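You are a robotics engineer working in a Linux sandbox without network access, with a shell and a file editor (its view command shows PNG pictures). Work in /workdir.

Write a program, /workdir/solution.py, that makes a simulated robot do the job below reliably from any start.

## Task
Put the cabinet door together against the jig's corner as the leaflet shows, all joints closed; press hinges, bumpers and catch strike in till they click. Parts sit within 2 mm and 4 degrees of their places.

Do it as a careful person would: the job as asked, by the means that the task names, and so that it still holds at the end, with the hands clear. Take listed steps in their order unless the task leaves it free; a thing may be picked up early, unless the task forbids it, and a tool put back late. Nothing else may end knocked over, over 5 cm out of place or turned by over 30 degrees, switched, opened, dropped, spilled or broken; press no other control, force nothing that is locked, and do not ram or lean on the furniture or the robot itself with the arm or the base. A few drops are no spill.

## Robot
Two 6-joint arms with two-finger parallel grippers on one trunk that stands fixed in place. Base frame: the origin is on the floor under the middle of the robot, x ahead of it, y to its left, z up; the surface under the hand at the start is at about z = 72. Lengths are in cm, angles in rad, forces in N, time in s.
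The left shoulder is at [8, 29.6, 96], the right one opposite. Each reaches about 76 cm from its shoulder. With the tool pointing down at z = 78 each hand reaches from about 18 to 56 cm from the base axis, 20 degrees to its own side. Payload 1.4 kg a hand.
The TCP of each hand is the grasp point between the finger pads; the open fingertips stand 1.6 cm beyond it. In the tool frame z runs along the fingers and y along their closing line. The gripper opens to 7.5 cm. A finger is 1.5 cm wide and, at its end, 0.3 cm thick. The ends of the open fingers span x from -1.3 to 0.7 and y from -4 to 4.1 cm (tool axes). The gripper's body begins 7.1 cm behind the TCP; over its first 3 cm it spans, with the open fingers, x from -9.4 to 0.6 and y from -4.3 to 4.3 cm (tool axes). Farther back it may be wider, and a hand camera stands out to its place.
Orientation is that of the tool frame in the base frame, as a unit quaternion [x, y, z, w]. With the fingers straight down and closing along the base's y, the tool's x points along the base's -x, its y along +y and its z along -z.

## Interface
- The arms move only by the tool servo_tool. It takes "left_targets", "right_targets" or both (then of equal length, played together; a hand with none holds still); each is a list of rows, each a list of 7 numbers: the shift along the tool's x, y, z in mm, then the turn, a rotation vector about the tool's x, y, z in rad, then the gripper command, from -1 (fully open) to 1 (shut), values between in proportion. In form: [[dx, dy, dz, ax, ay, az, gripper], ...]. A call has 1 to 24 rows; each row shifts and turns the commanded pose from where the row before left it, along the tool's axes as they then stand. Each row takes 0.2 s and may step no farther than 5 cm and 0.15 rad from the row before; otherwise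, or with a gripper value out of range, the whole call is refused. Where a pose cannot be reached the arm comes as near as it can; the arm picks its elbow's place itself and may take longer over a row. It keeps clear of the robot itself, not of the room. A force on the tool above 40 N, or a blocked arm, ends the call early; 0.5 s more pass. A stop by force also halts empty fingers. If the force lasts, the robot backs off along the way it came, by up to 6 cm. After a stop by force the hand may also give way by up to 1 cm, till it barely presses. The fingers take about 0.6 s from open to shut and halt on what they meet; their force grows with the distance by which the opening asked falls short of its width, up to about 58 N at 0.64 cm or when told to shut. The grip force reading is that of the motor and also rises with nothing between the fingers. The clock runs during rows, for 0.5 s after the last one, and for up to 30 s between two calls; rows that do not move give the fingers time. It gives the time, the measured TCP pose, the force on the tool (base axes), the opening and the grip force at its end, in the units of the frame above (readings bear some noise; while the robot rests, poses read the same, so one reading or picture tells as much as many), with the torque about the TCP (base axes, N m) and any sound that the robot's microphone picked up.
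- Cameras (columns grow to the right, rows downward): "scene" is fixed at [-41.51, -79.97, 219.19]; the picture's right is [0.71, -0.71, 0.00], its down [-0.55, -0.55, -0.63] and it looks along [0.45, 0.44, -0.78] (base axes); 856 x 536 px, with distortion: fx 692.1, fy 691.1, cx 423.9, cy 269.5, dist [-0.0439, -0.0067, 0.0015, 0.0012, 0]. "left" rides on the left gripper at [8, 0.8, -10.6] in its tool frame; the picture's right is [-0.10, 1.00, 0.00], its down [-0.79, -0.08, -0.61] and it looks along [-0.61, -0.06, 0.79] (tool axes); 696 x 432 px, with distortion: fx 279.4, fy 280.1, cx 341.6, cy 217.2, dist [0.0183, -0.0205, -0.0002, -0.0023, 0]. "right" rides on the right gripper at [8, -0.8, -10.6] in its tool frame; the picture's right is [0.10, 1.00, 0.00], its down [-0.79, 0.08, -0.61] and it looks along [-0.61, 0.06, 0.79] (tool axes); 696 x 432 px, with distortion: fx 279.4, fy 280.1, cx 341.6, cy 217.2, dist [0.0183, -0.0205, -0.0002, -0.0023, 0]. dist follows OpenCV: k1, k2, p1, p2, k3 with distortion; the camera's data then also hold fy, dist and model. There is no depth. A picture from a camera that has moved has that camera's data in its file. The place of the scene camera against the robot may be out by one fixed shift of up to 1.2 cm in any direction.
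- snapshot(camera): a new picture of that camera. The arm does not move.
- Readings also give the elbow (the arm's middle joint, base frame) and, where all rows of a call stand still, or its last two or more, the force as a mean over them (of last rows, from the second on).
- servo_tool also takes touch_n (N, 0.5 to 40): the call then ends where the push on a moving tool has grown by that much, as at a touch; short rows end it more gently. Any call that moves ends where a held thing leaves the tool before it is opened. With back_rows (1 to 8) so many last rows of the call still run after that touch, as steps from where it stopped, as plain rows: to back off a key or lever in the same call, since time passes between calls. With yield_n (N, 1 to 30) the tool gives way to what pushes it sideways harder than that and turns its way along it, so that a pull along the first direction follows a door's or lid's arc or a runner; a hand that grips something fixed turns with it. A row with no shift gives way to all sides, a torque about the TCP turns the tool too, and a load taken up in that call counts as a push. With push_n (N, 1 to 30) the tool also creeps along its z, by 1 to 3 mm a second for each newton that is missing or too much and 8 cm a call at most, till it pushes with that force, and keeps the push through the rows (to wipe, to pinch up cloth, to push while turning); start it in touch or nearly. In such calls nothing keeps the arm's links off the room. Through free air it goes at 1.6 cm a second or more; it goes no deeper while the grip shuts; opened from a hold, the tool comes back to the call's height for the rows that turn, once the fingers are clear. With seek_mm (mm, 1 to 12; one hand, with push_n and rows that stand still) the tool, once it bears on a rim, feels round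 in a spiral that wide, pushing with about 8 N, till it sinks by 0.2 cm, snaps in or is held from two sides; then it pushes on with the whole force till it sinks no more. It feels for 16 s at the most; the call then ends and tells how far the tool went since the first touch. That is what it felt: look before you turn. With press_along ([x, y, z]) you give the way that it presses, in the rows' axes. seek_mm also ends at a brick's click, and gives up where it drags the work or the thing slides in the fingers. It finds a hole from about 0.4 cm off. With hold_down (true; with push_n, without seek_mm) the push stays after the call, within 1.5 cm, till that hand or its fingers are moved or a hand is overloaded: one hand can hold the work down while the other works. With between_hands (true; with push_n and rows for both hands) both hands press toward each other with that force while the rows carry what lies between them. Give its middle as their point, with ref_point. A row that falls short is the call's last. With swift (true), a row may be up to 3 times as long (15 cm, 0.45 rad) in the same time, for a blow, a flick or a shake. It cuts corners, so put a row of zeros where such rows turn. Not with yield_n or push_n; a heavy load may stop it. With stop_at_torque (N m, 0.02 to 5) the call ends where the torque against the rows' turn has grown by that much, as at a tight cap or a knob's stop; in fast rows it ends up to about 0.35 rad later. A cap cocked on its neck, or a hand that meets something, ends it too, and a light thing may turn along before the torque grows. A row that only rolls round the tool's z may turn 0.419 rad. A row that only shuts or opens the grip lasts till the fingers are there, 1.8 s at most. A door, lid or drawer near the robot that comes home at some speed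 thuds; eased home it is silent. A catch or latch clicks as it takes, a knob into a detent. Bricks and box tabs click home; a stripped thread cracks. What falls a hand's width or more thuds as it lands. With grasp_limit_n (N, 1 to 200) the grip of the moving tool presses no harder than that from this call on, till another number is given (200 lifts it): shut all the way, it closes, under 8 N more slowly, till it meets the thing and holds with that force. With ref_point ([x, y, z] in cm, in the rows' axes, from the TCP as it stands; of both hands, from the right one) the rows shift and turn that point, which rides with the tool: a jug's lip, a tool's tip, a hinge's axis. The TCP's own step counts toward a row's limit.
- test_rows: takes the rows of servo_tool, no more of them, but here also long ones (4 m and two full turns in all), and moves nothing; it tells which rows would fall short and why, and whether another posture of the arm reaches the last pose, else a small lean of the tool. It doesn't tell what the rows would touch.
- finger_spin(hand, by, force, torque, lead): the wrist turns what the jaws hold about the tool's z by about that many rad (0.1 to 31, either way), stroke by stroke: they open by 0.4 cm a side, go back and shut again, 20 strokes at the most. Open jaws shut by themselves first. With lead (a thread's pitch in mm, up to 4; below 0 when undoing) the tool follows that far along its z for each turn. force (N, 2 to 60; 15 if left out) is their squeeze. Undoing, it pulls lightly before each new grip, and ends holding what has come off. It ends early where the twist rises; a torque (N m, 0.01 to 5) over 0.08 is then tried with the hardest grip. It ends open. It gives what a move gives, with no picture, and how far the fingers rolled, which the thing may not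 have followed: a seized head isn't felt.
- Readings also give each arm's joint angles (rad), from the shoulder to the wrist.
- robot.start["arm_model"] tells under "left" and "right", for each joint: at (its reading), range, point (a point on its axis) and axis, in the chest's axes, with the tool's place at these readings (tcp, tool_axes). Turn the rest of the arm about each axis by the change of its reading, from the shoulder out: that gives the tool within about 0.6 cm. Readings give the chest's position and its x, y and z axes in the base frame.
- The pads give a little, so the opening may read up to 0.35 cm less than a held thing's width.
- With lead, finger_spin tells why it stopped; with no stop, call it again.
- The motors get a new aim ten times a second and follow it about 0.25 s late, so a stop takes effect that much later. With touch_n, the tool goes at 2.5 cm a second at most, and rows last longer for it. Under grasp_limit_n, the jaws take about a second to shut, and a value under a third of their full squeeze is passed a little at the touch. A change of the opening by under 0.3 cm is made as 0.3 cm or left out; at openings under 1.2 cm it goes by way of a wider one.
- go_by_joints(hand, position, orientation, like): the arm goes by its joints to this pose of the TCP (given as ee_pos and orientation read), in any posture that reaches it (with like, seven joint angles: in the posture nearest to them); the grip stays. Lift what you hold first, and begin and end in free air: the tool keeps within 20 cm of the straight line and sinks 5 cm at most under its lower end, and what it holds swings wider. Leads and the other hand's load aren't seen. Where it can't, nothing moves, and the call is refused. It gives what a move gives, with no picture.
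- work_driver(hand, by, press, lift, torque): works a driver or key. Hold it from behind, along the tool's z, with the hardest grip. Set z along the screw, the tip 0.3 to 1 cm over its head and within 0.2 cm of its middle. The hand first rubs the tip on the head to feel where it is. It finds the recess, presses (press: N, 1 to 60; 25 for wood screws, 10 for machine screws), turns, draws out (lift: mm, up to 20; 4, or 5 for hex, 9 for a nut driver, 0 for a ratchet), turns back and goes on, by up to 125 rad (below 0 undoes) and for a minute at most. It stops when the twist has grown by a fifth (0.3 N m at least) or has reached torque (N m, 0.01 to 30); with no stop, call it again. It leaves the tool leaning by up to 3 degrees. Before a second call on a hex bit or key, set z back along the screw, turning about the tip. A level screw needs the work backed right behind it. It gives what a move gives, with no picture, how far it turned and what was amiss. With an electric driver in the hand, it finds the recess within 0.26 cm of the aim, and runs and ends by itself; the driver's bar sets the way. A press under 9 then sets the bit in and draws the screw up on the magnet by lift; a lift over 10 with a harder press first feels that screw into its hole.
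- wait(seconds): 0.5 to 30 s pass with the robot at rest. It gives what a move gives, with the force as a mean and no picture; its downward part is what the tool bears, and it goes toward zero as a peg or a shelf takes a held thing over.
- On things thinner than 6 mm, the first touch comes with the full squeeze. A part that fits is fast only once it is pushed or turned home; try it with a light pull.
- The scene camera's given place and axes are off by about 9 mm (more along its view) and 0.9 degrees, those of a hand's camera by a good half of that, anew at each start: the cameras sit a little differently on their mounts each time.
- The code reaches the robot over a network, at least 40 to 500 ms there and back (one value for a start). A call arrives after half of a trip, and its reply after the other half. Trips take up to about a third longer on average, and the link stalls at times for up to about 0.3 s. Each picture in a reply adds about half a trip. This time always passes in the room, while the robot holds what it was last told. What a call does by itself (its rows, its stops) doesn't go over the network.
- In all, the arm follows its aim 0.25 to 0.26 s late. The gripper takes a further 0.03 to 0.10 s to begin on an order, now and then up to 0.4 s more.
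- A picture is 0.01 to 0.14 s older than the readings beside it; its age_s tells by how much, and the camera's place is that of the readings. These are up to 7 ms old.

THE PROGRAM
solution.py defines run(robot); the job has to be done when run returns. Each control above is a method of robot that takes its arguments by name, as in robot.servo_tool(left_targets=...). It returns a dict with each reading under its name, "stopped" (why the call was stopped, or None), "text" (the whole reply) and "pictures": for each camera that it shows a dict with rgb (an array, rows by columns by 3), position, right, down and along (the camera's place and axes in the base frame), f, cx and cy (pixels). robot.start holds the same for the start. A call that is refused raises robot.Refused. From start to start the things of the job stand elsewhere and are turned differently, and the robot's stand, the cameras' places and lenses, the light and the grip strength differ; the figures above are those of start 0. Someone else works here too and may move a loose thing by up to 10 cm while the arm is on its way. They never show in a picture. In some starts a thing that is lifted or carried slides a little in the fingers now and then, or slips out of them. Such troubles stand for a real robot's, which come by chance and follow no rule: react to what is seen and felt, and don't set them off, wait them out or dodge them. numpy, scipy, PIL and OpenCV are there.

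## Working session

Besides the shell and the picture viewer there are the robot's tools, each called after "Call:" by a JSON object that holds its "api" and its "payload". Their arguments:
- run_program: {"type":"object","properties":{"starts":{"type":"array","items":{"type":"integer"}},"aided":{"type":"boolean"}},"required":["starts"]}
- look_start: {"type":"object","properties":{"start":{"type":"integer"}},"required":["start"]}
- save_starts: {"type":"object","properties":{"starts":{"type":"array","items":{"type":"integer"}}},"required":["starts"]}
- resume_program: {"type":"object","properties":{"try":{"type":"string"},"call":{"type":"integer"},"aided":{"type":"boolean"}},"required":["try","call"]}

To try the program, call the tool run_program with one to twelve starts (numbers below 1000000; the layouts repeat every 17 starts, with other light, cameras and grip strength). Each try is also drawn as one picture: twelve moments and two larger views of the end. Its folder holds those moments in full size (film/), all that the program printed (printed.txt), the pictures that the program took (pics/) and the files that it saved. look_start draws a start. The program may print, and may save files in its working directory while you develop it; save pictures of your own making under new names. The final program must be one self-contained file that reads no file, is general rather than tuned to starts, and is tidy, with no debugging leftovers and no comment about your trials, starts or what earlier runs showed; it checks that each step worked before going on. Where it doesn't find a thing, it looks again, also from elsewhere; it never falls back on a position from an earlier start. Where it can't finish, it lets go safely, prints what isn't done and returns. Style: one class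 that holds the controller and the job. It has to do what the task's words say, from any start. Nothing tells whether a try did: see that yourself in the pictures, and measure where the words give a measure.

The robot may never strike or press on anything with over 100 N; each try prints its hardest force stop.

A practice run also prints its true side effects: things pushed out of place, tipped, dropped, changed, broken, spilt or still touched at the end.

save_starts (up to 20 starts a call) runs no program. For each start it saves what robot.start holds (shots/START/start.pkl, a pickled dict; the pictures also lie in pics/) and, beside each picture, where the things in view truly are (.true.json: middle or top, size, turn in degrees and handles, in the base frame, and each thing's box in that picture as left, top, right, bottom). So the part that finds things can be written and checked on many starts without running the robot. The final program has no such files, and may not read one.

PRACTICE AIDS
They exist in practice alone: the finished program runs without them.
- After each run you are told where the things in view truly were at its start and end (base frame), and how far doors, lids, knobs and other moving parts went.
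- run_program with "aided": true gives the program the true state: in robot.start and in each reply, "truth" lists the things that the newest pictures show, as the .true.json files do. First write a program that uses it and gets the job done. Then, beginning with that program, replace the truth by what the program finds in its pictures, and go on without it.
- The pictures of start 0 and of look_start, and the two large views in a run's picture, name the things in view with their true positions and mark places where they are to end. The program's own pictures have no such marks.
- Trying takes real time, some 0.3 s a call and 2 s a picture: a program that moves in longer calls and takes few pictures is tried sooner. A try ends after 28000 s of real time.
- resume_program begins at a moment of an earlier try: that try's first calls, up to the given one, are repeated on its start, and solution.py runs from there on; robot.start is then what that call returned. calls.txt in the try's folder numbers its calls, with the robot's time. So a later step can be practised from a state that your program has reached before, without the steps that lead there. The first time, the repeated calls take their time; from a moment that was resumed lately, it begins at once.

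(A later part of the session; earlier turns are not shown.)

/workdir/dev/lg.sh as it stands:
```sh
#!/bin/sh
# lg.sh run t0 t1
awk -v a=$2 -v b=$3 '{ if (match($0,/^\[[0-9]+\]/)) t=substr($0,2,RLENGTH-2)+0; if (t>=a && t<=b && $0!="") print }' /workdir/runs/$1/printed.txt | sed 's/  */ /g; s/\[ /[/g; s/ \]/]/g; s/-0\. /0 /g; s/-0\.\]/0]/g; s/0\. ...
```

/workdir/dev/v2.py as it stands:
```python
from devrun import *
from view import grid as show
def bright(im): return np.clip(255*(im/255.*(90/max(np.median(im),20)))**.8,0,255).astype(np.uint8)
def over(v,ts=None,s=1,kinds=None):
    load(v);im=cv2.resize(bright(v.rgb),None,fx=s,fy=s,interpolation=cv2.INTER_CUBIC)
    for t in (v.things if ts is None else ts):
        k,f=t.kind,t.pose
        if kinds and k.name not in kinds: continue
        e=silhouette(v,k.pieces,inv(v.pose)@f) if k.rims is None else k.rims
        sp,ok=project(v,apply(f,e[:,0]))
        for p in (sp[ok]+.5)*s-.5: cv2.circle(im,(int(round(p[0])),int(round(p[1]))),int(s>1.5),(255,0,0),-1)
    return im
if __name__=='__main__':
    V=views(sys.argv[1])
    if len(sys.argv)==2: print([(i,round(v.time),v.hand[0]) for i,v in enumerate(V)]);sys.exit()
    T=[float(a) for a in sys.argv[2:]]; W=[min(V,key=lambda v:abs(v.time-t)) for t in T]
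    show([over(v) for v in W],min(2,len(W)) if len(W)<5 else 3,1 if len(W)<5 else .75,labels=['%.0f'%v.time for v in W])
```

```bash
cd /workdir; sh dev/lg.sh 041_start78 150 1100 200 | cut -c1-170 | head -190
```

```text
[167] find hinge 0.87 [11.45 -50.92 1.52] [-0.49 0.84 -0.23]
[167] find hinge 0.78 [-9.25 -59.18 1.6] [-0.19 -0.95 -0.26]
[167] find hinge 0.55 [-1.35 -63.67 0.81] [0.05 -0.01 1.]
[167] find hinge 0.09 [-10.32 -53.86 3.12] [-0.77 0.59 -0.25]
[167] find hinge 0.78 [-9.25 -59.18 1.6] [-0.19 -0.95 -0.26]
[167] find hinge 0.55 [-1.35 -63.67 0.81] [0.05 -0.01 1.]
[167] find hinge 0.37 [-8.75 -58.49 1.09] [-0.27 -0.95 -0.13]
[167] find hinge 0.09 [-10.32 -53.86 3.12] [-0.77 0.59 -0.25]
[167] find bumper 1.0 [-8.14 -25.46 0.84] [1. -0.08 0.]
[167] find bumper 0.64 [3.12 -55.88 0.15] [0.98 -0.22 0.]
[167] find bumper 0.26 [-1.73 -64.64 0.2] [-0.87 0.5 0.]
[167] find bumper 0.07 [1.35 2.36 0.2] [0.78 -0.63 0.]
[167] find bumper 0.64 [3.12 -55.88 0.15] [0.98 -0.22 0.]
[212] close 0.79 [3.02 -55.89 0.24] [0.95 -0.3 0.]
[212] find bumper 0.39 [21.02 -64.11 0.05] [0.52 -0.86 0.]
[212] find bumper 0.26 [-1.73 -64.64 0.2] [-0.87 0.5 0.]
[212] find bumper 0.07 [1.35 2.36 0.2] [0.78 -0.63 0.]
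[212] find catch strike 0.85 [1.37 -41.83 0.37] [0 0 1.]
[212] find catch strike 0.11 [-23.07 -43.02 2.02] [0.9 -0.45 0.]
[212] find catch strike 0.11 [-23.12 -43.04 2.03] [0.89 -0.46 0.]
[212] find catch strike 0.02 [-26.38 -37.06 2.03] [0.92 0.38 0.]
CHECKPOINT cal call 100 t 223.2
 cpu 96 rss 231
 hinge stile [-11.7 15.88 0.35] z [0 0 1.] yaw 177
 catch stile [-13.86 6.28 0.35] z [0 0 1.] yaw -179
 rail [-20.02 26.74 0.35] z [0 0 1.] yaw 93
 rail [-2.65 23.69 0.35] z [0 0 1.] yaw 93
 plank [-18.67 -36.03 0.76] z [0.02 -0.05 1.] yaw 4
 plank [-14.62 -51.67 0.89] z [0.01 -0.01 1.] yaw -178
 plank [-15.36 -44.3 0.73] z [0.01 -0.01 1.] yaw 0
 block [5.83 -44.49 0.15] z [0 0 1.] yaw 90
 hinge [10.14 -48.65 0.89] z [-0.49 0.84 -0.23] yaw 30
 hinge [-9.75 -61.74 0.9] z [-0.19 -0.95 -0.26] yaw 169
 bumper [-8.04 -25.47 0.84] z [1. -0.08 0.] yaw -95
 bumper [3.12 -55.92 0.24] z [0.95 -0.3 0.] yaw -108
 catch strike [1.37 -41.83 0.47] z [0 0 1.] yaw 87
[223] plan bumper l 35.7 = 2.1+0.0+1.2+32.4 stage [-11.5 22.8 0.1] 0.0 z [0.13 -0.01 -0.99] [-0.07 0.11 -0.99] cam -0.1 -0.1 w 1.4 1.9 
[241] fit bumper 0.87 0.78 [0.05 0 0 0 0 0.] [-8.1 -25.47 0.84]
[250] ground -0.12341426188394156
[251] fit bumper 0.79 0.73 [0.08 0.05 -0.01 0 0 0.05] [-8.02 -25.42 0.71]
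[259] closed 1.25 [-0.09 0.04 0.04 0 0 0]
[263] fit bumper 0.59 0.75 [-0.02 -0.02 -0.02 0 0.02 0.] [-8.12 -25.42 4.68]
[263] in hand True 1.25 [1.32 -0.02 0.]
[272] fit bumper 0.55 0.45 [-0.03 0.04 0.05 -0.01 0 0] [-11.66 22.79 3.32]
[272] in hand True 1.25 [1.27 -0.01 -0.06]
[284] put 0.02 [0.03 0.04 0.02 0 0 0.]
CHECKPOINT clear call 137 t 290.6
 cpu 103 rss 294
[291] plan hinge stile l 3.0 = 1.1+0.7+1.1+0.0 GOAL [-7.5 -15.4 1.6] 1.0 z [0 0 -1.] [0 0 -1.] cam -0.0 -0.0 w 5.5 1.9 
[301] fit hinge stile 0.96 0.96 [0 0.13 0 0 0 0.01] [-11.69 16.01 0.35]
[305] fit hinge stile 0.94 0.94 [0.02 0.01 0 0 0 0.] [-11.68 16.02 0.35]
[318] closed 5.47 [-0.09 0 -0.04 0 0 -0.01]
[322] fit hinge stile 0.95 0.95 [0.03 0 0.08 0 0 0.] [-11.71 15.94 3.9]
[322] in hand True 5.47 [0 0.27 1.03]
[331] fit hinge stile 0.92 0.92 [0 -0.01 0 0 0 0] [-7.75 -15.48 4.1]
[331] in hand True 5.47 [0 0.28 1.03]
[340] put 0.1 [0.01 0 0.1 0 -0.01 0.]
[346] anchor 0.96 [0.1 -0.06 0.11 -0.09 0.2 -0.18]
[346] fit hinge stile 0.95 0.95 [-0.11 0.01 0 0 0 0.] [-7.57 -15.43 1.57]
[346] push hinge stile [0 1. 0.] left cost 2.4 tool [0.26 0 -0.97] [0 1. 0] aside 0 travel 1.43
[364] pushed [-0.04 -0.02 0 -0.01 0.01 0.]
[369] anchor 0.91 [0.09 0.02 0.02 0 -0.02 0.13]
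[369] fit hinge stile 0.84 0.84 [0.01 -0.03 0 0 0 -0.01] [-7.56 -14.06 1.57]
[369] push hinge stile [1. 0 0.] left cost 2.6 tool [0.25 0.07 -0.97] [-0.26 0.97 0] aside 0 travel 4.81
[386] pushed [-0.12 0.13 0.42 0 0.01 0]
[392] anchor 0.91 [0.02 -0.04 0.04 -0.08 0.27 -0.13]
[392] fit hinge stile 0.8 0.8 [0.17 0 0 0 0 0.] [-2.71 -14.06 0.95]
[392] push hinge stile [0 1. 0.] left cost 2.2 tool [0.5 0 -0.87] [0 1. 0] aside 0 travel 0.06
[407] pushed [-0.03 -0.01 -0.01 -0.01 0 0.]
[413] anchor 0.79 [0.14 0.03 0.09 -0.06 0.11 0.35]
[413] fit hinge stile 0.88 0.88 [-0.29 -0.03 0 0 0 -0.02] [-3. -14.05 0.95]
[413] SEATED hinge stile [-0.25 -0.05 0 0 0 -0.85]
[413] SEATED hinge stile [-0.25 -0.05 0 0 0 -0.85]
CHECKPOINT b1 call 209 t 414.4
 cpu 113 rss 294
[414] plan rail l 4.0 = 1.1+0.8+2.1+0.0 GOAL [-13.3 -3.5 1.] 1.0 z [0.13 0.01 -0.99] [0.13 0 -0.99] cam -0.1 -0.1 w 5.0 1.9 
[414] plan rail l 4.4 = 1.1+1.1+2.1+0.0 GOAL [-13.3 -3.5 1.] 1.0 z [0.38 0.02 -0.92] [0.38 0 -0.92] cam -0.4 -0.4 w 5.0 1.1 
[414] plan rail l 4.0 = 1.1+0.8+2.1+0.0 GOAL [-13.3 -3.5 1.] 1.0 z [0.13 0.01 -0.99] [0.13 0 -0.99] cam -0.1 -0.1 w 5.0 1.9 
[426] fit rail 0.92 0.92 [-0.1 0.08 0 0 0 0.01] [-20.13 26.82 0.35]
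[429] slid 0.24>0.24 [-0.03 0 0 0 0 0.]
[429] fit rail 0.24 0.24 [-0.02 -0.25 0 0 0 0.01] [-20.15 26.57 0.35]
[439] again rail 0.14 [-20.22 27.48 0.35]
[439] find rail 0.61 [-24.12 22.14 0.35] [0 0 1.]
[450] close 0.7 [-24.07 22.17 0.35] [0 0 1.]
[450] find rail 0.28 [-27.86 25.34 0.35] [0 0 1.]
[450] find rail 0.26 [-27.45 18.44 0.35] [0 0 1.]
[450] find rail 0.25 [-19.03 22.48 0.35] [0 0 1.]
[450] plan rail l 15.0 = 1.1+0.7+1.1+12.0 stage [-19. 18.2 0.3] 1.0 z [0 0 -1.] [0 0 -1.] cam -0.0 -0.0 w 5.0 1.9 
[459] fit rail 0.94 0.94 [0.02 0.09 0 0 0 0.] [-24.06 22.26 0.35]
[463] fit rail 0.93 0.93 [-0.03 -0.02 0 0 0 0] [-24.09 22.24 0.35]
[473] closed 4.94 [-0.07 -0.04 -0.11 0 0 0.]
[476] fit rail 0.83 0.83 [0.13 -0.01 0.16 0 0 0] [-23.93 22.11 4.24]
[476] in hand True 4.94 [0.28 -0.01 0.93]
[484] fit rail 0.8 0.8 [0.03 -0.1 0.03 0.01 0 0.] [-19.16 17.8 3.13]
[484] in hand True 4.94 [0.17 0.01 0.9]
[496] put 0.16 [-0.22 -0.2 0.16 0 0.01 0.]
[501] plan rail l 4.0 = 1.2+0.7+2.1+0.0 GOAL [-13.3 -3.5 1.] 1.0 z [0 0 -1.] [0 0 -1.] cam -0.0 -0.0 w 5.0 1.9 
[513] fit rail 0.92 0.92 [-0.08 -0.13 0 0 0 0] [-19.27 17.88 0.35]
[517] fit rail 0.94 0.94 [-0.01 0.04 0 0 0 0.] [-19.27 17.92 0.35]
[527] closed 4.94 [-0.1 -0.06 -0.07 0 0 0.01]
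[531] fit rail 0.76 0.76 [0.04 -0.07 0.12 0 0 0] [-19.27 17.77 4.39]
[531] in hand True 4.94 [-0.22 0 0.98]
[536] fit rail 0.85 0.85 [-0.12 0 0.03 0 -0.01 0.] [-13.49 -3.71 3.97]
[536] in hand True 4.94 [-0.09 0 0.95]
[540] put 0.03 [0.15 -0.08 0.03 0 -0.01 0.]
[547] anchor 0.88 [0.05 0.05 0.11 0.03 0.29 -0.07]
[547] fit rail 0.94 0.94 [0.03 -0.12 0 0 0 0] [-13.15 -3.71 0.95]
[547] push rail [0 1. 0.] left cost 2.6 tool [-0.07 0.25 -0.97] [-0.97 -0.26 0] aside 0 travel 1.21
[562] pushed [-0.05 0.03 0.18 0 0 0]
[568] anchor 0.87 [0.04 -0.01 0.09 0.03 0.47 -0.09]
[568] fit rail 0.86 0.86 [-0.04 0.03 0 0 0 0.01] [-13.18 -2.47 0.95]
[568] push rail [1. 0 0.] left cost 2.9 tool [0.26 0 -0.97] [0 -1. 0] aside 0 travel 1.68
[586] pushed [-0.01 0.01 0.09 0.01 0.01 0.]
[591] anchor 0.91 [0.04 0.05 -0.04 0.07 0.21 -0.04]
[591] fit rail 0.81 0.81 [0.03 -0.08 0 0 0 0] [-11.49 -2.55 0.95]
[591] SEATED rail [0.01 -0.05 0 0 0 0.26]
[591] SEATED rail [0.01 -0.05 0 0 0 0.26]
CHECKPOINT b2 call 310 t 593.5
 cpu 134 rss 294
[594] plan plank l 3.8 = 1.3+1.4+1.1+0.0 GOAL [-9. -16.6 0.9] 1.0 z [-0.02 0.05 -1.] [0 0 -1.] cam 0.0 -0.0 w 4.4 1.9 
[594] plan plank r 9.3 = 1.9+5.7+1.7+0.0 GOAL [-9. -16.6 0.9] 1.0 z [0.49 0.02 -0.87] [0 0.5 -0.87] cam -0.5 -0.5 w 4.4 1.9 
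[594] plan plank l 5.0 = 1.7+2.2+1.1+0.0 GOAL [-9. -16.6 0.9] 1.0 z [0.37 0.01 -0.93] [0 -0.38 -0.92] cam -0.4 -0.4 w 4.4 1.9 
[594] plan plank l 3.8 = 1.3+1.4+1.1+0.0 GOAL [-9. -16.6 0.9] 1.0 z [-0.02 0.05 -1.] [0 0 -1.] cam 0.0 -0.0 w 4.4 1.9 
[604] fit plank 0.95 0.95 [0.01 -0.04 0 0 0 0.] [-18.66 -36.07 0.76]
[608] fit plank 0.95 0.95 [0.06 -0.02 0 0 0 0.] [-18.6 -36.09 0.76]
[614] closed 4.34 [-0.08 -0.03 -0.1 0 0.01 0.]
[618] fit plank 0.86 0.86 [-0.24 -0.04 0.14 0 -0.01 0] [-18.72 -36.25 4.7]
[618] in hand True 4.34 [0.02 0 1.02]
[624] fit plank 0.89 0.89 [0.01 -0.08 0.01 0.01 0 0] [-9.15 -16.66 3.7]
[624] in hand True 4.34 [0.01 0.09 1.01]
[636] put 0.18 [0.12 -0.02 0.18 0 0 0.]
[642] anchor 0.92 [0.08 -0.07 0.1 -0.08 0.19 -0.23]
[642] fit plank 0.95 0.95 [-0.08 -0.03 0 0 0 0.] [-8.86 -16.7 0.92]
[642] push plank [0 1. 0.] left cost 2.3 tool [0.26 0 -0.97] [0 1. 0] aside 0 travel 2.70
[661] pushed [0.11 -0.71 0.16 -0.02 0 -0.01]
[666] anchor 0.82 [0.04 0.02 0.18 0.41 0.22 -0.15]
[666] fit plank 0.89 0.89 [0.14 0.1 0 0 0 0.] [-8.72 -14.65 0.92]
[666] push plank [1. 0 0.] left cost 2.7 tool [0.25 0.07 -0.97] [-0.26 0.97 0] aside 0 travel 1.47
[678] anchor 0.89 [0.05 -0.03 0.02 -0.03 0.31 -0.05]
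[681] short 0.26 [-0.11 -0.06 0.15]
[682] short -0.04 [0 -0.09 0.12]
[687] anchor 0.88 [0.02 -0.02 0.03 -0.07 0.36 -0.17]
[687] fit plank 0.68 0.68 [-0.12 0 0 0 0 -0.02] [-7.37 -14.65 0.92]
[687] SEATED plank [-0.12 -0.65 0 0 0 -0.86]
[698] anchor 0.93 [0 -0.06 -0.01 0.01 0.38 -0.02]
[698] anchor 0.93 [0.01 -0.05 0.08 -0.22 0.21 -0.18]
[698] fit plank 0.95 0.95 [0.18 -0.04 0 0 0 0.03] [-7.18 -14.68 0.92]
[698] SEATED plank [0.07 -0.68 0 0 0 0.58]
[698] push plank [0 1. 0.] left cost 2.4 tool [0.26 0 -0.97] [0 1. 0] aside 0 travel 0.68
[712] pushed [-0.07 -0.69 -0.04 -0.03 0 -0.01]
[717] anchor 0.80 [0.05 -0.03 0.12 0.35 0.21 -0.22]
[717] fit plank 0.83 0.83 [-0.07 0.04 0 0 0 -0.01] [-7.25 -14.64 0.92]
[717] push plank [1. 0 0.] left cost 2.7 tool [0.25 0.07 -0.97] [-0.26 0.97 0] aside 0 travel 0.00
[731] anchor 0.87 [0.06 0.03 0.03 -0.07 0.23 0.05]
[734] short 0.12 [0.05 -0.13 0.1]
[735] short 0.09 [0 0.05 -0.01]
[736] short 0.10 [-0.08 0 -0.04]
[737] short 0.04 [-0.09 0.05 -0.01]
[742] anchor 0.88 [0.03 -0.04 0.06 -0.17 0.19 -0.14]
[742] fit plank 0.64 0.64 [-0.17 0.01 0 0 0 -0.03] [-7.42 -14.63 0.92]
[742] SEATED plank [-0.17 -0.63 0 0 0 -1.64]
[753] anchor 0.94 [0 -0.03 0 0.12 0.38 -0.06]
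[753] anchor 0.92 [-0.02 -0.05 0.06 -0.21 0.23 -0.14]
[753] fit plank 0.95 0.95 [0.2 0 0 0 0 0.03] [-7.21 -14.63 0.92]
[753] SEATED plank [0.04 -0.63 0 0 0 -0.03]
[753] FAILED RuntimeError("the plank doesn't go home")
[763] again plank 0.63 [-7.31 -14.76 0.46]
[763] find plank 0.72 [-7.46 -14.77 0.1] [0.32 0 0.95]
[763] find plank 0.29 [-7.24 -5.7 1.39] [-0.31 0 0.95]
[763] find plank 0.28 [-7.45 -10.5 0.06] [0.32 0 0.95]
[763] find plank 0.24 [-7.52 -19.31 0.3] [0.32 0.04 0.95]
[763] loosen [inf inf inf inf inf inf] []
[763] FAILED RuntimeError('no hand gets at the plank')
[774] again plank 0.58 [-7.65 -14.66 0.58]
[774] find plank 0.66 [-7.5 -14.77 0.43] [0.41 0.04 0.91]
[783] close 0.59 [-7.44 -14.77 0.41] [0.29 0.02 0.96]
[783] find plank 0.27 [-7.44 -6.43 0.64] [0.41 -0.13 0.9]
[783] find plank 0.26 [-7.43 -10.51 0.58] [0.37 -0.03 0.93]
[783] find plank 0.25 [-7.42 -19.45 1.82] [-0.54 0.01 0.84]
[783] loosen [10.29 10.32 10.35 10.38 10.4 11.13] [[-2.1, 2.1], [-2.8, 1.1], [-3.0, 0.0], [-2.8, -1.1], [-2.1, -2.1], [-4.6, 1.9]]
[783] fingertips 0 [0.25 -0.07 -0.97] 4.0
[804] dragged [-2.12 2.12 0.] [-1.03 1.07 0.02 -0.04 -0.04 -0.01]
[806] dragged [-2.12 2.12 0.] [-1.37 1.42 -0.02 -0.03 -0.03 0]
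[808] dragged [-2.12 2.12 0.] [-1.63 1.74 -0.03 -0.02 -0.01 0.]
[824] again plank 0.01 [-10.18 -12.7 1.04]
[824] find plank 0.65 [-7.67 -15.05 0.34] [0.2 0.01 0.98]
[833] close 0.69 [-7.64 -14.83 0.37] [0.12 0.02 0.99]
[833] find plank 0.27 [-7.52 -11.07 0.42] [0.14 -0.02 0.99]
[833] find plank 0.24 [-8.26 -20.36 0.59] [-0.01 -0.03 1.]
[833] find plank 0.16 [-9.48 -24.55 1.04] [-0.42 0.06 0.9]
```

```bash
cd /workdir; grep -n "CHECKPOINT\|FAILED" runs/041_start81/printed.txt | cut -c1-150; T=$(grep "CHECKPOINT h2" runs/041_start81/printed.txt | awk '{print int($NF)}'); sh dev/lg.sh 041_start81 $T $((T+520)) 170
```

```text
30:CHECKPOINT cal call 107 t 232.2
45:CHECKPOINT clear call 108 t 233.3
72:CHECKPOINT b1 call 172 t 341.3
97:CHECKPOINT b2 call 226 t 431.7
126:CHECKPOINT b3 call 283 t 530.1
153:CHECKPOINT b4 call 349 t 633.8
183:CHECKPOINT b5 call 419 t 747.9
221:CHECKPOINT b6 call 515 t 910.5
245:CHECKPOINT b7 call 567 t 999.9
253:[1033] FAILED RuntimeError("the fingers don't get round the hinge")
308:CHECKPOINT h1 call 704 t 1262.5
344:CHECKPOINT h2 call 797 t 1437.7
409:[1632] FAILED RuntimeError("the catch strike doesn't go into its hole")
413:[1660] FAILED RuntimeError("the right hand doesn't get where it is sent")
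417:[1677] FAILED RuntimeError("the right hand doesn't get where it is sent")
421:[1694] FAILED RuntimeError("the right hand doesn't get where it is sent")
425:[1710] FAILED RuntimeError("the right hand doesn't get where it is sent")
429:[1727] FAILED RuntimeError("the right hand doesn't get where it is sent")
431:CHECKPOINT x call 949 t 1728.3
449:CHECKPOINT end call 967 t 1755.9
[1438] plan catch strike r 5.2 = 1.4+0.5+3.3+0.0 GOAL [-21.2 -14. 2.3] 1.0 z [0.06 0.12 -0.99] [0.07 -0.11 -0.99] cam 0.1 0.1 w 1.8 2.8 
[1453] fit catch strike 1.11 0.86 [-0.23 -0.02 0 0 0 0.] [-8.26 -64.57 0.36]
[1460] closed 1.63 [-0.02 -0.1 -0.18 0 0 0]
[1463] fit catch strike 0.65 0.26 [-0.06 -0.16 0.09 0 0 0.] [-8.22 -64.89 4.3]
[1463] in hand True 1.63 [0.1 0.01 1.44]
[1476] anchor 0.92 [0.03 0.03 0.2 -0.14 0.51 -0.18]
[1476] fit catch stile 0.91 0.91 [0.03 0.05 0 0 0 0.] [-20.22 -13.95 0.95]
[1480] fit catch strike 0.88 0.45 [0.1 -0.2 -0.11 0 0 0.] [-21.27 -14.2 4.97]
[1480] in hand True 1.63 [-0.12 0.02 1.55]
[1486] fit catch stile 0.93 0.93 [0.06 0 0.15 0 0 -0.01] [-20.16 -13.96 1.1]
[1486] fit catch strike 0.92 0.64 [0.08 -0.14 0 0 0 0.] [-21.38 -14.98 2.85]
[1486] at [-1.05 -0.05 0.] way [0.26 0.97 0.] turn [0.23 -0.04 0.16]
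[1492] touched 0 [-0.47 -0.15 0]
[1497] swept [0.11 0.12 -0.22]
[1498] wiggled [0.14 0.13 -0.23]
[1500] wiggled [0.14 0.04 -0.22]
[1503] wiggled [0.04 -0.07 -0.25]
[1505] wiggled [0.11 0.01 -0.2]
[1509] wiggled [0.14 -0.12 -0.24]
[1512] wiggled [0.1 -0.12 -0.3]
[1514] wiggled [0.19 -0.03 -0.16]
[1515] fit catch stile 0.93 0.93 [0.11 -0.01 0.21 0 0 0] [-20.11 -13.96 1.16]
[1515] at [0.18 0.01 -0.22] way [0.26 0.97 0.] turn [-0.51 -2.87 0.31]
[1520] touched 0 [-0.3 0.11 -0.04]
[1524] swept [0.1 0.12 -0.28]
[1526] swept [0.1 0.13 -0.29]
[1530] swept [0.08 0.14 -0.26]
[1531] fit catch stile 0.93 0.93 [0.05 0 0.22 0 0 -0.01] [-20.17 -13.96 1.17]
[1531] at [0.09 0.09 -0.27] way [0.26 0.97 0.] turn [-2.2 0.61 -0.03]
[1537] touched 0.12 [-0.44 0.11 -0.06]
[1541] swept [0.07 0.22 -0.04]
[1544] swept [0.99 0.1 -0.04]
[1545] fit catch stile 0.91 0.91 [0.13 -0.07 0.22 0 0 -0.01] [-20.09 -14.02 1.17]
[1545] at [1.03 0.19 -0.03] way [0.26 0.97 0.] turn [0.7 -0.57 0.03]
[1551] touched -0.12 [-0.41 0.02 -0.03]
[1555] swept [-0.08 0 -0.06]
[1558] swept [0.23 0.01 -0.11]
[1562] swept [0.21 -0.01 -0.09]
[1563] fit catch stile 0.93 0.93 [0.11 -0.01 0.23 0 0 -0.01] [-20.11 -13.96 1.18]
[1563] at [0.15 -0.04 -0.11] way [0.26 0.97 0.] turn [-1.87 0.9 0.02]
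[1569] touched 0 [-0.44 -0.13 -0.05]
[1574] swept [0.13 -0.08 -0.07]
[1576] swept [1.1 0.05 -0.07]
[1577] fit catch stile 0.92 0.92 [0.04 0.02 0.2 0 0 -0.01] [-20.18 -13.93 1.15]
[1577] at [1.08 -0.02 -0.04] way [0.26 0.97 0.] turn [0.77 -0.38 -0.16]
[1583] touched 0.24 [-0.28 0.14 -0.02]
[1588] swept [-0.01 0.19 -0.03]
[1590] swept [1.05 0.13 -0.01]
[1591] fit catch stile 0.9 0.9 [0.11 -0.05 0.21 0 0 -0.01] [-20.11 -14. 1.16]
[1591] at [1.1 0.21 -0.03] way [0.26 0.97 0.] turn [1. -0.23 0.06]
[1597] touched -0.24 [-0.29 -0.19 -0.03]
[1601] swept [0.09 -0.12 -0.07]
[1604] swept [0.84 -0.28 -0.07]
[1605] fit catch stile 0.93 0.93 [0.11 -0.04 0.2 0 0 -0.01] [-20.11 -13.99 1.15]
[1605] at [0.83 -0.29 -0.05] way [0.26 0.97 0.] turn [0.35 -0.21 -0.11]
[1611] touched 0.36 [-0.48 0.16 -0.01]
[1615] swept [0.05 0.37 -0.03]
[1618] swept [0.84 0.3 -0.05]
[1619] fit catch stile 0.92 0.92 [0.14 -0.04 0.19 0 0 -0.01] [-20.08 -14. 1.14]
[1619] at [0.85 0.34 -0.04] way [0.26 0.97 0.] turn [0.45 -0.15 0.07]
[1624] touched -0.36 [-0.33 -0.34 0.03]
[1629] swept [0.02 -0.3 -0.04]
[1632] swept [1. -0.38 -0.04]
[1632] FAILED RuntimeError("the catch strike doesn't go into its hole")
[1651] OFF [-1.12 2.53 0.07 -0.08 0 0.63] True
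[1655] OFF [-0.98 2.56 -0.12 -0.08 -0.01 0.63] True
[1660] OFF [-1.17 2.55 -0.17 -0.08 0 0.63] True
[1660] FAILED RuntimeError("the right hand doesn't get where it is sent")
[1667] OFF [-1.12 2.6 -0.16 -0.07 0 0.63] True
[1672] OFF [-1.08 2.53 -0.14 -0.08 0 0.63] True
[1676] OFF [-1.03 2.51 -0.15 -0.08 -0.01 0.63] True
[1677] FAILED RuntimeError("the right hand doesn't get where it is sent")
[1684] OFF [-1.16 2.54 -0.26 -0.08 0 0.63] True
[1689] OFF [-1.12 2.53 -0.16 -0.08 0 0.63] True
[1693] OFF [-0.9 2.47 -0.11 -0.09 -0.01 0.63] True
[1694] FAILED RuntimeError("the right hand doesn't get where it is sent")
[1701] OFF [-1.13 2.56 -0.17 -0.08 0 0.63] True
[1705] OFF [-1.02 2.54 -0.06 -0.08 0 0.63] True
[1710] OFF [-1.17 2.62 -0.18 -0.08 0 0.63] True
[1710] FAILED RuntimeError("the right hand doesn't get where it is sent")
[1718] OFF [-1.18 2.58 -0.25 -0.08 0 0.63] True
[1722] OFF [-1.07 2.57 -0.14 -0.08 0 0.63] True
[1726] OFF [-1.13 2.58 -0.15 -0.08 0 0.63] True
[1727] FAILED RuntimeError("the right hand doesn't get where it is sent")
Not done: the right hand doesn't get where it is sent. Still to be fitted: bumper, bumper, catch strike.
CHECKPOINT x call 949 t 1728.3
 cpu 272 rss 238
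 hinge stile [-2.75 -14. 0.95] z [0 0 1.] yaw 90
 catch stile [-20.22 -13.95 0.95] z [0 0 1.] yaw 90
 rail [-11.5 -2.5 0.95] z [0 0 1.] yaw 90
 rail [-11.5 -25.6 0.95] z [0 0 1.] yaw -90
 plank [-15.9 -14. 0.92] z [0 0 1.] yaw 90
 plank [-7.25 -14. 0.92] z [0 0 1.] yaw 90
 plank [-11.58 -14. 0.92] z [0 0 1.] yaw 90
 block [5.8 -44.44 0.15] z [0 0 1.] yaw 90
 hinge [-2.26 -22. 4.6] z [0 0 1.] yaw 90
 bumper [4.56 -57.79 0.11] z [0.14 0.99 0.] yaw -8
 bumper [8.71 -42.38 -0.06] z [0.74 0.67 0.] yaw -48
 catch strike [-9.42 -61.91 3.3] z [-0.03 0.07 1.] yaw 130
 hinge [-2.26 -6. 4.6] z [0 0 1.] yaw 90
[1735] OFF [-1.14 2.56 -0.22 -0.08 0 0.63] True
[1740] OFF [-1.1 2.53 -0.18 -0.08 0 0.63] True
[1744] OFF [-1.05 2.54 -0.11 -0.08 0 0.63] True
CHECKPOINT end call 967 t 1755.9
 cpu 273 rss 238
END cpu 274 wall 5334 home hcrrppphh
```

```bash
cd /workdir; cat > dev/ins.sh <<'E'
#!/bin/sh
# insertion lines of a run
grep -E "\] +(at|touched|swept|wiggled|press|jab|FAILED|plan .*GOAL|ground|stands)|CHECKPOINT h|heard" /workdir/runs/$1/printed.txt | sed 's/  */ /g; s/\[ /[/g; s/ \]/]/g; s/-0\. /0 /g; s/-0\.\]/0]/g; s/0\. /0 /g' | awk '/CHECKPOINT h2/{p=1} p' | cut -c1-150
E
for r in 041_start76 041_start77 041_start79 041_start80; do echo == $r; sh dev/ins.sh $r; done
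```

```text
== 041_start76
CHECKPOINT h2 call 756 t 1595.6
[1596] plan catch strike l 3.2 = 1.3+0.5+1.4+0.0 GOAL [-21.2 -14. 2.3] 1.0 z [0.03 -0.13 -0.99] [-0.11 -0.07 -0.99] cam 0.1 0.1 w 1.8 1.1 
[1650] at [-0.81 -0.1 0.] way [0.87 0.5 0.] turn [0.04 0.2 -0.59]
[1656] touched 0 [-0.47 0.02 0.04]
[1660] swept [-0.11 0.09 0.02]
[1664] swept [0.21 0.06 -0.04]
[1667] swept [0.23 0.05 0.]
[1669] at [0.17 0.04 -0.01] way [0.87 0.5 0.] turn [-0.67 1.86 -0.21]
[1675] touched 0 [-0.21 0.12 0]
[1680] swept [0.06 0.06 -0.47]
[1705] press 6 [0 0.03 0.06] [0.4, 0.4, 8.2]
[1706] press 12 [0.02 0.05 0.01] [-0.9, -0.1, 14.3]
 [1708.1] TEXT heard: snap
[1708] press 18 [0.05 0.03 -0.06] [0.9, 0.4, 19.0]
CHECKPOINT h3 call 815 t 1714.1
[1714] plan bumper l inf = inf+2.7+inf+0.0 GOAL [-20.8 -2.6 1.9] 1.0 z [0.66 0.75 0.] [0 0 1.] cam 0.0 0.0 w 1.4 0.6 
[1714] plan bumper l inf = inf+2.7+inf+0.0 GOAL [-20.8 -2.6 1.9] 1.0 z [-0.63 -0.77 0.] [0 0 1.] cam 0.0 0.0 w 1.4 0.6 
[1757] ground 0.015552851582229188
[1796] plan bumper l 23.6 = 12.8+2.3+8.5+0.0 GOAL [-20.8 -2.6 2.3] 1.0 z [-0.35 -0.61 -0.71] [-0.19 -0.68 -0.71] cam -0.7 0.7 w 1.4 1.1 
[1873] ground 0.1279579018872361
[1922] at [-1.03 -0.25 0] way [0.27 0.96 0.] turn [-0.72 0.07 0.53]
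[1928] touched 0 [-0.29 -0.17 0.04]
[1932] swept [0.06 -0.04 -0.51]
[1954] press 6 [0 0.03 0.21] [0.0, 0.9, 9.5]
[1956] press 12 [0.03 0.03 0.16] [0.3, -0.5, 17.5]
 [1957.6] TEXT heard: snap
[1958] press 18 [0.09 0.03 0.06] [1.5, 0.5, 21.5]
CHECKPOINT h4 call 924 t 1963.5
[1964] plan bumper r 22.4 = 11.7+2.3+8.4+0.0 GOAL [-21.3 -25.5 2.3] 1.0 z [0.45 0.55 -0.71] [-0.5 0.5 -0.71] cam -0.7 0.7 w 1.4 1.1 
[2002] ground -0.04697542974569502
[2039] at [-0.82 -0.25 0] way [0.26 0.97 0.] turn [1.22 -0.27 -0.2]
[2045] touched 0 [-0.23 -0.47 0.01]
[2050] swept [0.61 -0.37 -0.01]
[2052] at [0.59 -0.45 -0.04] way [0.26 0.97 0.] turn [0.66 0.02 -0.76]
[2058] touched 0 [-0.16 0.02 0.]
[2062] swept [0.17 -0.17 -0.09]
[2066] swept [0.18 -0.16 -0.11]
[2069] swept [0.25 -0.15 -0.04]
[2071] at [0.2 -0.16 -0.03] way [0.26 0.97 0.] turn [-1.38 1.77 -0.95]
[2077] touched 0.12 [-0.24 0.09 0.01]
[2082] swept [0.09 0.09 -0.03]
[2085] swept [0.12 0 -0.05]
[2089] swept [0.15 0.01 -0.04]
[2090] at [0.14 0.01 -0.05] way [0.26 0.97 0.] turn [-1.56 1.78 -1.01]
[2097] touched -0.12 [-0.17 0 -0.01]
[2102] swept [0.04 0.02 -0.14]
[2105] swept [0.06 -0.06 -0.15]
[2108] swept [0.1 -0.06 -0.16]
[2110] at [0.09 -0.05 -0.12] way [0.26 0.97 0.] turn [-1.61 1.98 -1.]
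[2116] touched 0 [-0.14 0.07 0.05]
[2121] swept [0.58 0.03 0.02]
[2122] at [0.69 0.01 -0.03] way [0.26 0.97 0.] turn [0.64 0.4 -0.6]
[2128] touched 0.24 [-0.11 0.39 -0.01]
[2133] swept [0.64 0.31 -0.04]
[2134] at [0.65 0.29 0] way [0.26 0.97 0.] turn [0.97 0.24 -0.8]
[2140] touched -0.24 [-0.05 -0.21 -0.05]
[2144] swept [0.1 -0.1 -0.6]
[2175] press 6 [0.07 0.2 0.31] [-1.7, -1.9, 7.3]
[2176] press 12 [0.01 0.31 0.26] [0.6, 2.0, 14.0]
 [2178.1] TEXT heard: snap
[2178] press 18 [0 0.25 0.12] [0.1, 1.7, 18.1]
CHECKPOINT h5 call 1029 t 2184.1
[2204] FAILED RuntimeError("the catch stile doesn't lie flat")
[2298] FAILED RuntimeError("the catch stile doesn't lie flat")
[2311] FAILED RuntimeError("the catch stile doesn't lie flat")
== 041_start77
CHECKPOINT h2 call 813 t 1812.8
[1813] plan catch strike r 18.7 = 8.9+0.3+9.6+0.0 GOAL [-21.2 -14. 2.3] 1.0 z [0.61 0 -0.79] [0.16 0.59 -0.79] cam -0.6 -0.6 w 1.8 1.1 
[1884] at [-0.28 0.14 0.] way [0.26 0.97 0.] turn [0.91 -0.06 0.18]
[1890] touched 0 [-0.28 0.03 0.02]
[1895] swept [0.32 0.05 -0.66]
[1924] press 6 [-0.27 -0.52 -0.77] [-0.9, -3.1, 6.2]
[1926] press 11 [-0.3 -0.45 -0.77] [0.7, -0.8, 7.2]
[1928] press 15 [-0.21 -0.52 -0.83] [-0.1, 1.3, 13.2]
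[1930] press 20 [-0.26 -0.46 -0.88] [0.5, -0.4, 16.8]
[1932] press 25 [-0.23 -0.5 -0.93] [-0.7, 0.4, 22.0]
[1934] jab [-0.54 -0.93 -1.] [0.1, 1.5, 0.3]
[1943] press 6 [-0.25 -0.62 -0.8] [1.3, -0.3, 4.5]
[1945] press 11 [-0.32 -0.55 -0.85] [0.2, -3.0, 10.0]
[1947] press 15 [-0.33 -0.61 -0.87] [0.6, 1.5, 12.3]
[1949] press 20 [-0.25 -0.62 -0.93] [0.3, 1.0, 17.0]
[1950] press 25 [-0.48 -0.71 -1.1] [0.9, -0.4, 22.5]
[1953] jab [-0.32 -0.52 -0.73] [1.1, 1.8, 0.0]
[1962] press 6 [-0.35 -0.76 -0.95] [-1.1, -1.6, 3.8]
[1964] press 11 [-0.5 -0.69 -0.96] [-2.4, -2.7, 7.4]
[1966] press 15 [-0.37 -0.72 -1.03] [0.4, 2.2, 13.5]
[1968] press 20 [-0.45 -0.62 -1.09] [0.2, 1.0, 17.1]
[1970] press 25 [-0.49 -0.87 -1.26] [0.6, 0.5, 21.7]
[1972] jab [-0.48 -0.74 -0.88] [4.4, 7.3, 0.5]
[1993] press 6 [-0.06 -0.01 0.01] [-0.6, -0.9, 6.6]
[1995] press 11 [-0.07 -0.02 -0.06] [1.0, 1.4, 11.6]
 [1996.6] TEXT heard: snap
[1997] press 15 [0.14 -0.04 -0.15] [1.8, 4.0, 14.6]
CHECKPOINT h3 call 905 t 2002.7
[2003] plan bumper l inf = inf+2.7+inf+0.0 GOAL [-21.4 -2.6 1.9] 1.0 z [-0.5 0.86 0.] [0 0 1.] cam 0.0 0.0 w 1.4 0.6 
[2040] ground -0.10579574818587512
[2076] plan bumper l 23.5 = 12.8+2.3+8.4+0.0 GOAL [-21.4 -2.6 2.3] 1.0 z [0.61 -0.35 -0.71] [-0.18 -0.68 -0.71] cam -0.7 0.7 w 1.4 1.1 
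[2112] ground -0.07081798881674928
[2157] at [-1.06 -0.07 0.] way [0.26 0.97 0.] turn [-0.37 -0.12 0.61]
[2164] touched 0 [-0.29 -0.15 0.01]
[2169] swept [0.21 0.07 -0.53]
[2193] press 6 [-0.08 -0.01 0.07] [-0.8, 0.0, 8.5]
[2195] press 12 [-0.06 -0.03 0.03] [2.1, -0.1, 14.1]
 [2196.8] TEXT heard: snap
[2197] press 18 [-0.04 0 -0.09] [0.4, 0.6, 19.5]
CHECKPOINT h4 call 996 t 2203.1
[2252] ground -0.0803723682028501
[2318] plan bumper r 19.3 = 2.1+2.1+15.1+0.0 GOAL [-21.3 -25.6 2.3] 1.0 z [-0.12 0.6 -0.79] [-0.2 0.77 -0.61] cam 0.6 -0.8 w 1.4 0.6 
[2350] ground -0.14679772058627827
[2393] at [-0.53 -0.04 0.] way [0.26 0.97 0.] turn [0.74 -0.45 0.33]
[2399] touched 0 [-0.11 -0.43 0.08]
[2404] swept [0.7 -0.37 0.02]
[2405] at [0.68 -0.33 0] way [0.26 0.97 0.] turn [1.05 -0.62 0.01]
[2412] touched 0 [-0.26 0.22 0.01]
[2417] swept [0.68 -0.18 -0.01]
[2418] at [0.71 -0.15 -0.02] way [0.26 0.97 0.] turn [0.75 -0.86 -0.39]
[2425] touched 0.12 [-0.36 0.62 0.02]
[2429] swept [0.39 0.19 -0.64]
[2459] press 6 [0.04 0.01 0.25] [-0.2, -0.4, 7.5]
 [2461.2] TEXT heard: snap
[2461] press 12 [0.13 -0.07 0.12] [0.7, 0.8, 14.5]
CHECKPOINT h5 call 1116 t 2467.4
[2491] FAILED RuntimeError("the catch stile doesn't lie flat")
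== 041_start79
CHECKPOINT h2 call 839 t 1658.8
[1659] plan catch strike l 3.2 = 1.3+0.5+1.4+0.0 GOAL [-21.2 -14. 2.3] 1.0 z [-0.13 0 -0.99] [-0.11 0.07 -0.99] cam 0.1 0.1 w 1.8 1.9 
[1704] at [-1.12 0.33 0] way [0.97 0.26 0.] turn [0.52 0.16 -0.05]
[1710] touched 0 [-0.42 0.03 0.03]
[1715] swept [-0.17 0.08 0.]
[1718] swept [0.1 0.03 -0.11]
[1722] swept [0.09 0.04 -0.1]
[1723] at [0.06 0.03 -0.11] way [0.97 0.26 0.] turn [-0.48 2.06 0.41]
[1728] touched 0 [-0.37 0.13 0]
[1733] swept [0.15 -0.16 -0.01]
[1736] swept [0.59 -0.18 -0.03]
[1737] at [0.61 -0.21 -0.01] way [0.97 0.26 0.] turn [-0.44 0.27 0.11]
[1743] touched 0.12 [-0.34 0.34 0.02]
[1747] swept [-0.15 0.28 0.]
[1751] swept [0.22 0.24 0]
[1754] swept [0.24 0.32 0.01]
[1756] at [0.21 0.28 0] way [0.97 0.26 0.] turn [-0.19 1.93 0.33]
[1761] touched -0.12 [-0.42 0.01 -0.01]
[1766] swept [-0.16 0 -0.02]
[1770] swept [0.01 -0.02 -0.43]
[1792] press 6 [0 -0.02 0.14] [-1.1, 0.2, 11.2]
 [1793.2] TEXT heard: snap
[1793] press 12 [0.02 -0.03 0.07] [-0.2, 0.2, 14.8]
CHECKPOINT h3 call 911 t 1798.4
[1798] plan bumper l inf = inf+2.7+inf+0.0 GOAL [-21.3 -2.5 1.9] 1.0 z [-0.87 0.5 0.] [0 0 1.] cam 0.0 0.0 w 1.4 0.6 
[1798] plan bumper l inf = inf+2.7+inf+0.0 GOAL [-21.3 -2.5 1.9] 1.0 z [-0.57 0.82 0.] [0 0 1.] cam 0.0 0.0 w 1.4 0.6 
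[1798] plan bumper l 23.7 = 13.0+2.3+8.5+0.0 GOAL [-21.3 -2.5 2.3] 1.0 z [0.61 -0.35 -0.71] [-0.18 -0.68 -0.71] cam -0.7 0.7 w 1.4 1.1 
[1850] ground -0.044741095042706736
[1886] plan bumper l 24.3 = 13.5+2.3+8.5+0.0 GOAL [-21.3 -2.5 2.3] 1.0 z [0 -0.71 -0.71] [-0.18 -0.68 -0.71] cam -0.7 0.7 w 1.4 0.6 
[1909] ground 0.0060742323536477905
[1944] at [-1.03 -0.2 0.] way [0.26 0.97 0.] turn [-0.42 -0.07 -0.43]
[1949] touched 0 [-0.35 -0.04 0.04]
[1954] swept [0.02 0.01 -0.53]
[1978] press 6 [0.11 0.05 0.28] [-1.2, -0.1, 14.0]
 [1979.1] TEXT heard: snap
[1979] press 12 [0.09 0.01 0.18] [0.1, 0.3, 16.9]
CHECKPOINT h4 call 1002 t 1984.3
[2023] ground -0.09992009202557539
[2066] plan bumper r 19.3 = 2.0+2.1+15.2+0.0 GOAL [-21.3 -25.5 2.3] 1.0 z [-0.3 0.53 -0.79] [-0.56 0.56 -0.61] cam 0.6 -0.8 w 1.4 1.9 
[2086] ground -0.07748653057918031
[2119] at [-0.78 -0.12 0.] way [0.26 0.97 0.] turn [0.79 -0.34 -0.5]
[2124] touched 0 [-0.42 0 0.01]
[2128] swept [0.12 0.12 -0.59]
[2173] press 6 [0.04 -0.01 0.16] [-0.4, -0.4, 8.2]
[2174] press 12 [0.04 0.02 0.08] [0.5, 0.2, 13.8]
[2176] press 18 [0.17 -0.04 0.05] [0.7, 1.7, 20.7]
[2177] press 24 [0 -0.09 -0.06] [-0.6, -1.1, 25.5]
[2179] press 30 [0.02 -0.33 -0.4] [-1.1, -1.1, 29.1]
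 [2179.9] TEXT heard: snap | stopped in row 2 (right hand): the force on the tool passed its limit at 46 N (the readings are from after the stop); the
[2181] jab [-0.12 -0.04 0.11] [-0.7, 0.4, -1.2]
CHECKPOINT h5 call 1106 t 2185.6
== 041_start80
CHECKPOINT h2 call 787 t 1453.9
[1454] plan catch strike l 3.2 = 1.3+0.5+1.4+0.0 GOAL [-21.2 -14. 2.3] 1.0 z [0 -0.13 -0.99] [-0.13 -0.03 -0.99] cam 0.1 0.1 w 1.8 1.1 
[1496] at [-0.94 -0.05 0.] way [0.97 0.26 0.] turn [-0.31 -0.12 0.17]
[1502] touched 0 [-0.41 0.07 0.]
[1506] swept [-0.15 0.27 -0.02]
[1510] swept [0.16 0.18 -0.12]
[1511] wiggled [0.05 0.11 -0.69]
[1544] press 6 [0 -0.07 -0.01] [0.8, -0.9, 7.2]
[1545] press 12 [-0.12 -0.1 -0.13] [2.5, -3.0, 10.7]
[1546] press 18 [-0.14 -0.17 -0.16] [0.8, -1.9, 15.6]
 [1548.0] TEXT heard: snap
[1548] press 24 [-0.33 -0.18 -0.33] [1.0, -1.6, 19.8]
CHECKPOINT h3 call 846 t 1553.6
[1554] plan bumper l inf = inf+2.7+inf+0.0 GOAL [-21.2 -2.6 1.9] 1.0 z [0.99 0.14 0.] [0 0 1.] cam 0.0 0.0 w 1.4 0.6 
[1554] plan bumper l inf = inf+2.7+inf+0.0 GOAL [-21.2 -2.6 1.9] 1.0 z [-0.28 0.96 0.] [0 0 1.] cam 0.0 0.0 w 1.4 0.6 
[1637] ground -0.07464333430939041
[1685] plan bumper l 24.2 = 13.5+2.3+8.4+0.0 GOAL [-21.2 -2.6 2.3] 1.0 z [0.64 -0.3 -0.71] [-0.18 -0.68 -0.71] cam -0.7 0.7 w 1.4 0.6 
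[1718] ground -0.053425078065777676
[1754] at [-1.06 -0.17 0.] way [0.26 0.97 0.] turn [-0.41 0.23 0.05]
[1760] touched 0 [-0.35 -0.21 0.01]
[1764] swept [0.12 0 -0.44]
[1786] press 6 [-0.01 -0.04 0.12] [-1.0, 1.7, 10.3]
[1788] press 12 [0.01 -0.05 0.05] [0.5, 0.5, 16.0]
 [1789.3] TEXT heard: snap
[1789] press 18 [-0.02 -0.06 -0.08] [1.2, 0.8, 18.8]
CHECKPOINT h4 call 957 t 1794.5
[1794] plan bumper r 23.0 = 12.3+2.3+8.4+0.0 GOAL [-21.4 -25.5 2.3] 1.0 z [0.2 -0.68 -0.71] [-0.5 0.5 -0.71] cam -0.7 0.7 w 1.4 1.1 
[1823] ground 0.14462913383494946
[1859] at [-0.6 -0.24 0.] way [0.26 0.97 0.] turn [0.47 -0.38 0.18]
[1864] touched 0 [-0.12 -0.4 0.01]
[1868] swept [0.58 -0.24 0.01]
[1869] at [0.55 -0.28 -0.03] way [0.26 0.97 0.] turn [0.67 -0.14 -0.55]
[1874] touched 0 [-0.11 -0.02 0.04]
[1878] swept [0.09 -0.09 -0.46]
[1902] press 6 [0.07 0.11 0.26] [-1.3, -1.0, 9.5]
 [1903.0] TEXT heard: snap
[1903] press 12 [0.05 0.15 0.13] [-0.7, 0.4, 15.3]
CHECKPOINT h5 call 1023 t 1908.0
```

```bash
cd /workdir/dev; cat v3.py; python3 v3.py 041_start81 1486 1515 1531 1563
```

```text
from v2 import *
# crops round the fingertips: run times...
V=views(sys.argv[1]);T=[float(a) for a in sys.argv[2:]]; W=[min(V,key=lambda v:abs(v.time-t)) for t in T]
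ims=[]
for v in W:
    im=over(v,s=3)[3*90:3*250,3*260:3*430].copy();cv2.putText(im,'%.0f'%v.time,(5,20),0,.7,(255,255,0),2);ims.append(im)
n=3
while len(ims)%n: ims.append(ims[0]*0)
cv2.imwrite('/workdir/v/a.png',np.vstack([np.hstack(ims[i:i+n]) for i in range(0,len(ims),n)])[:,:,::-1])
```

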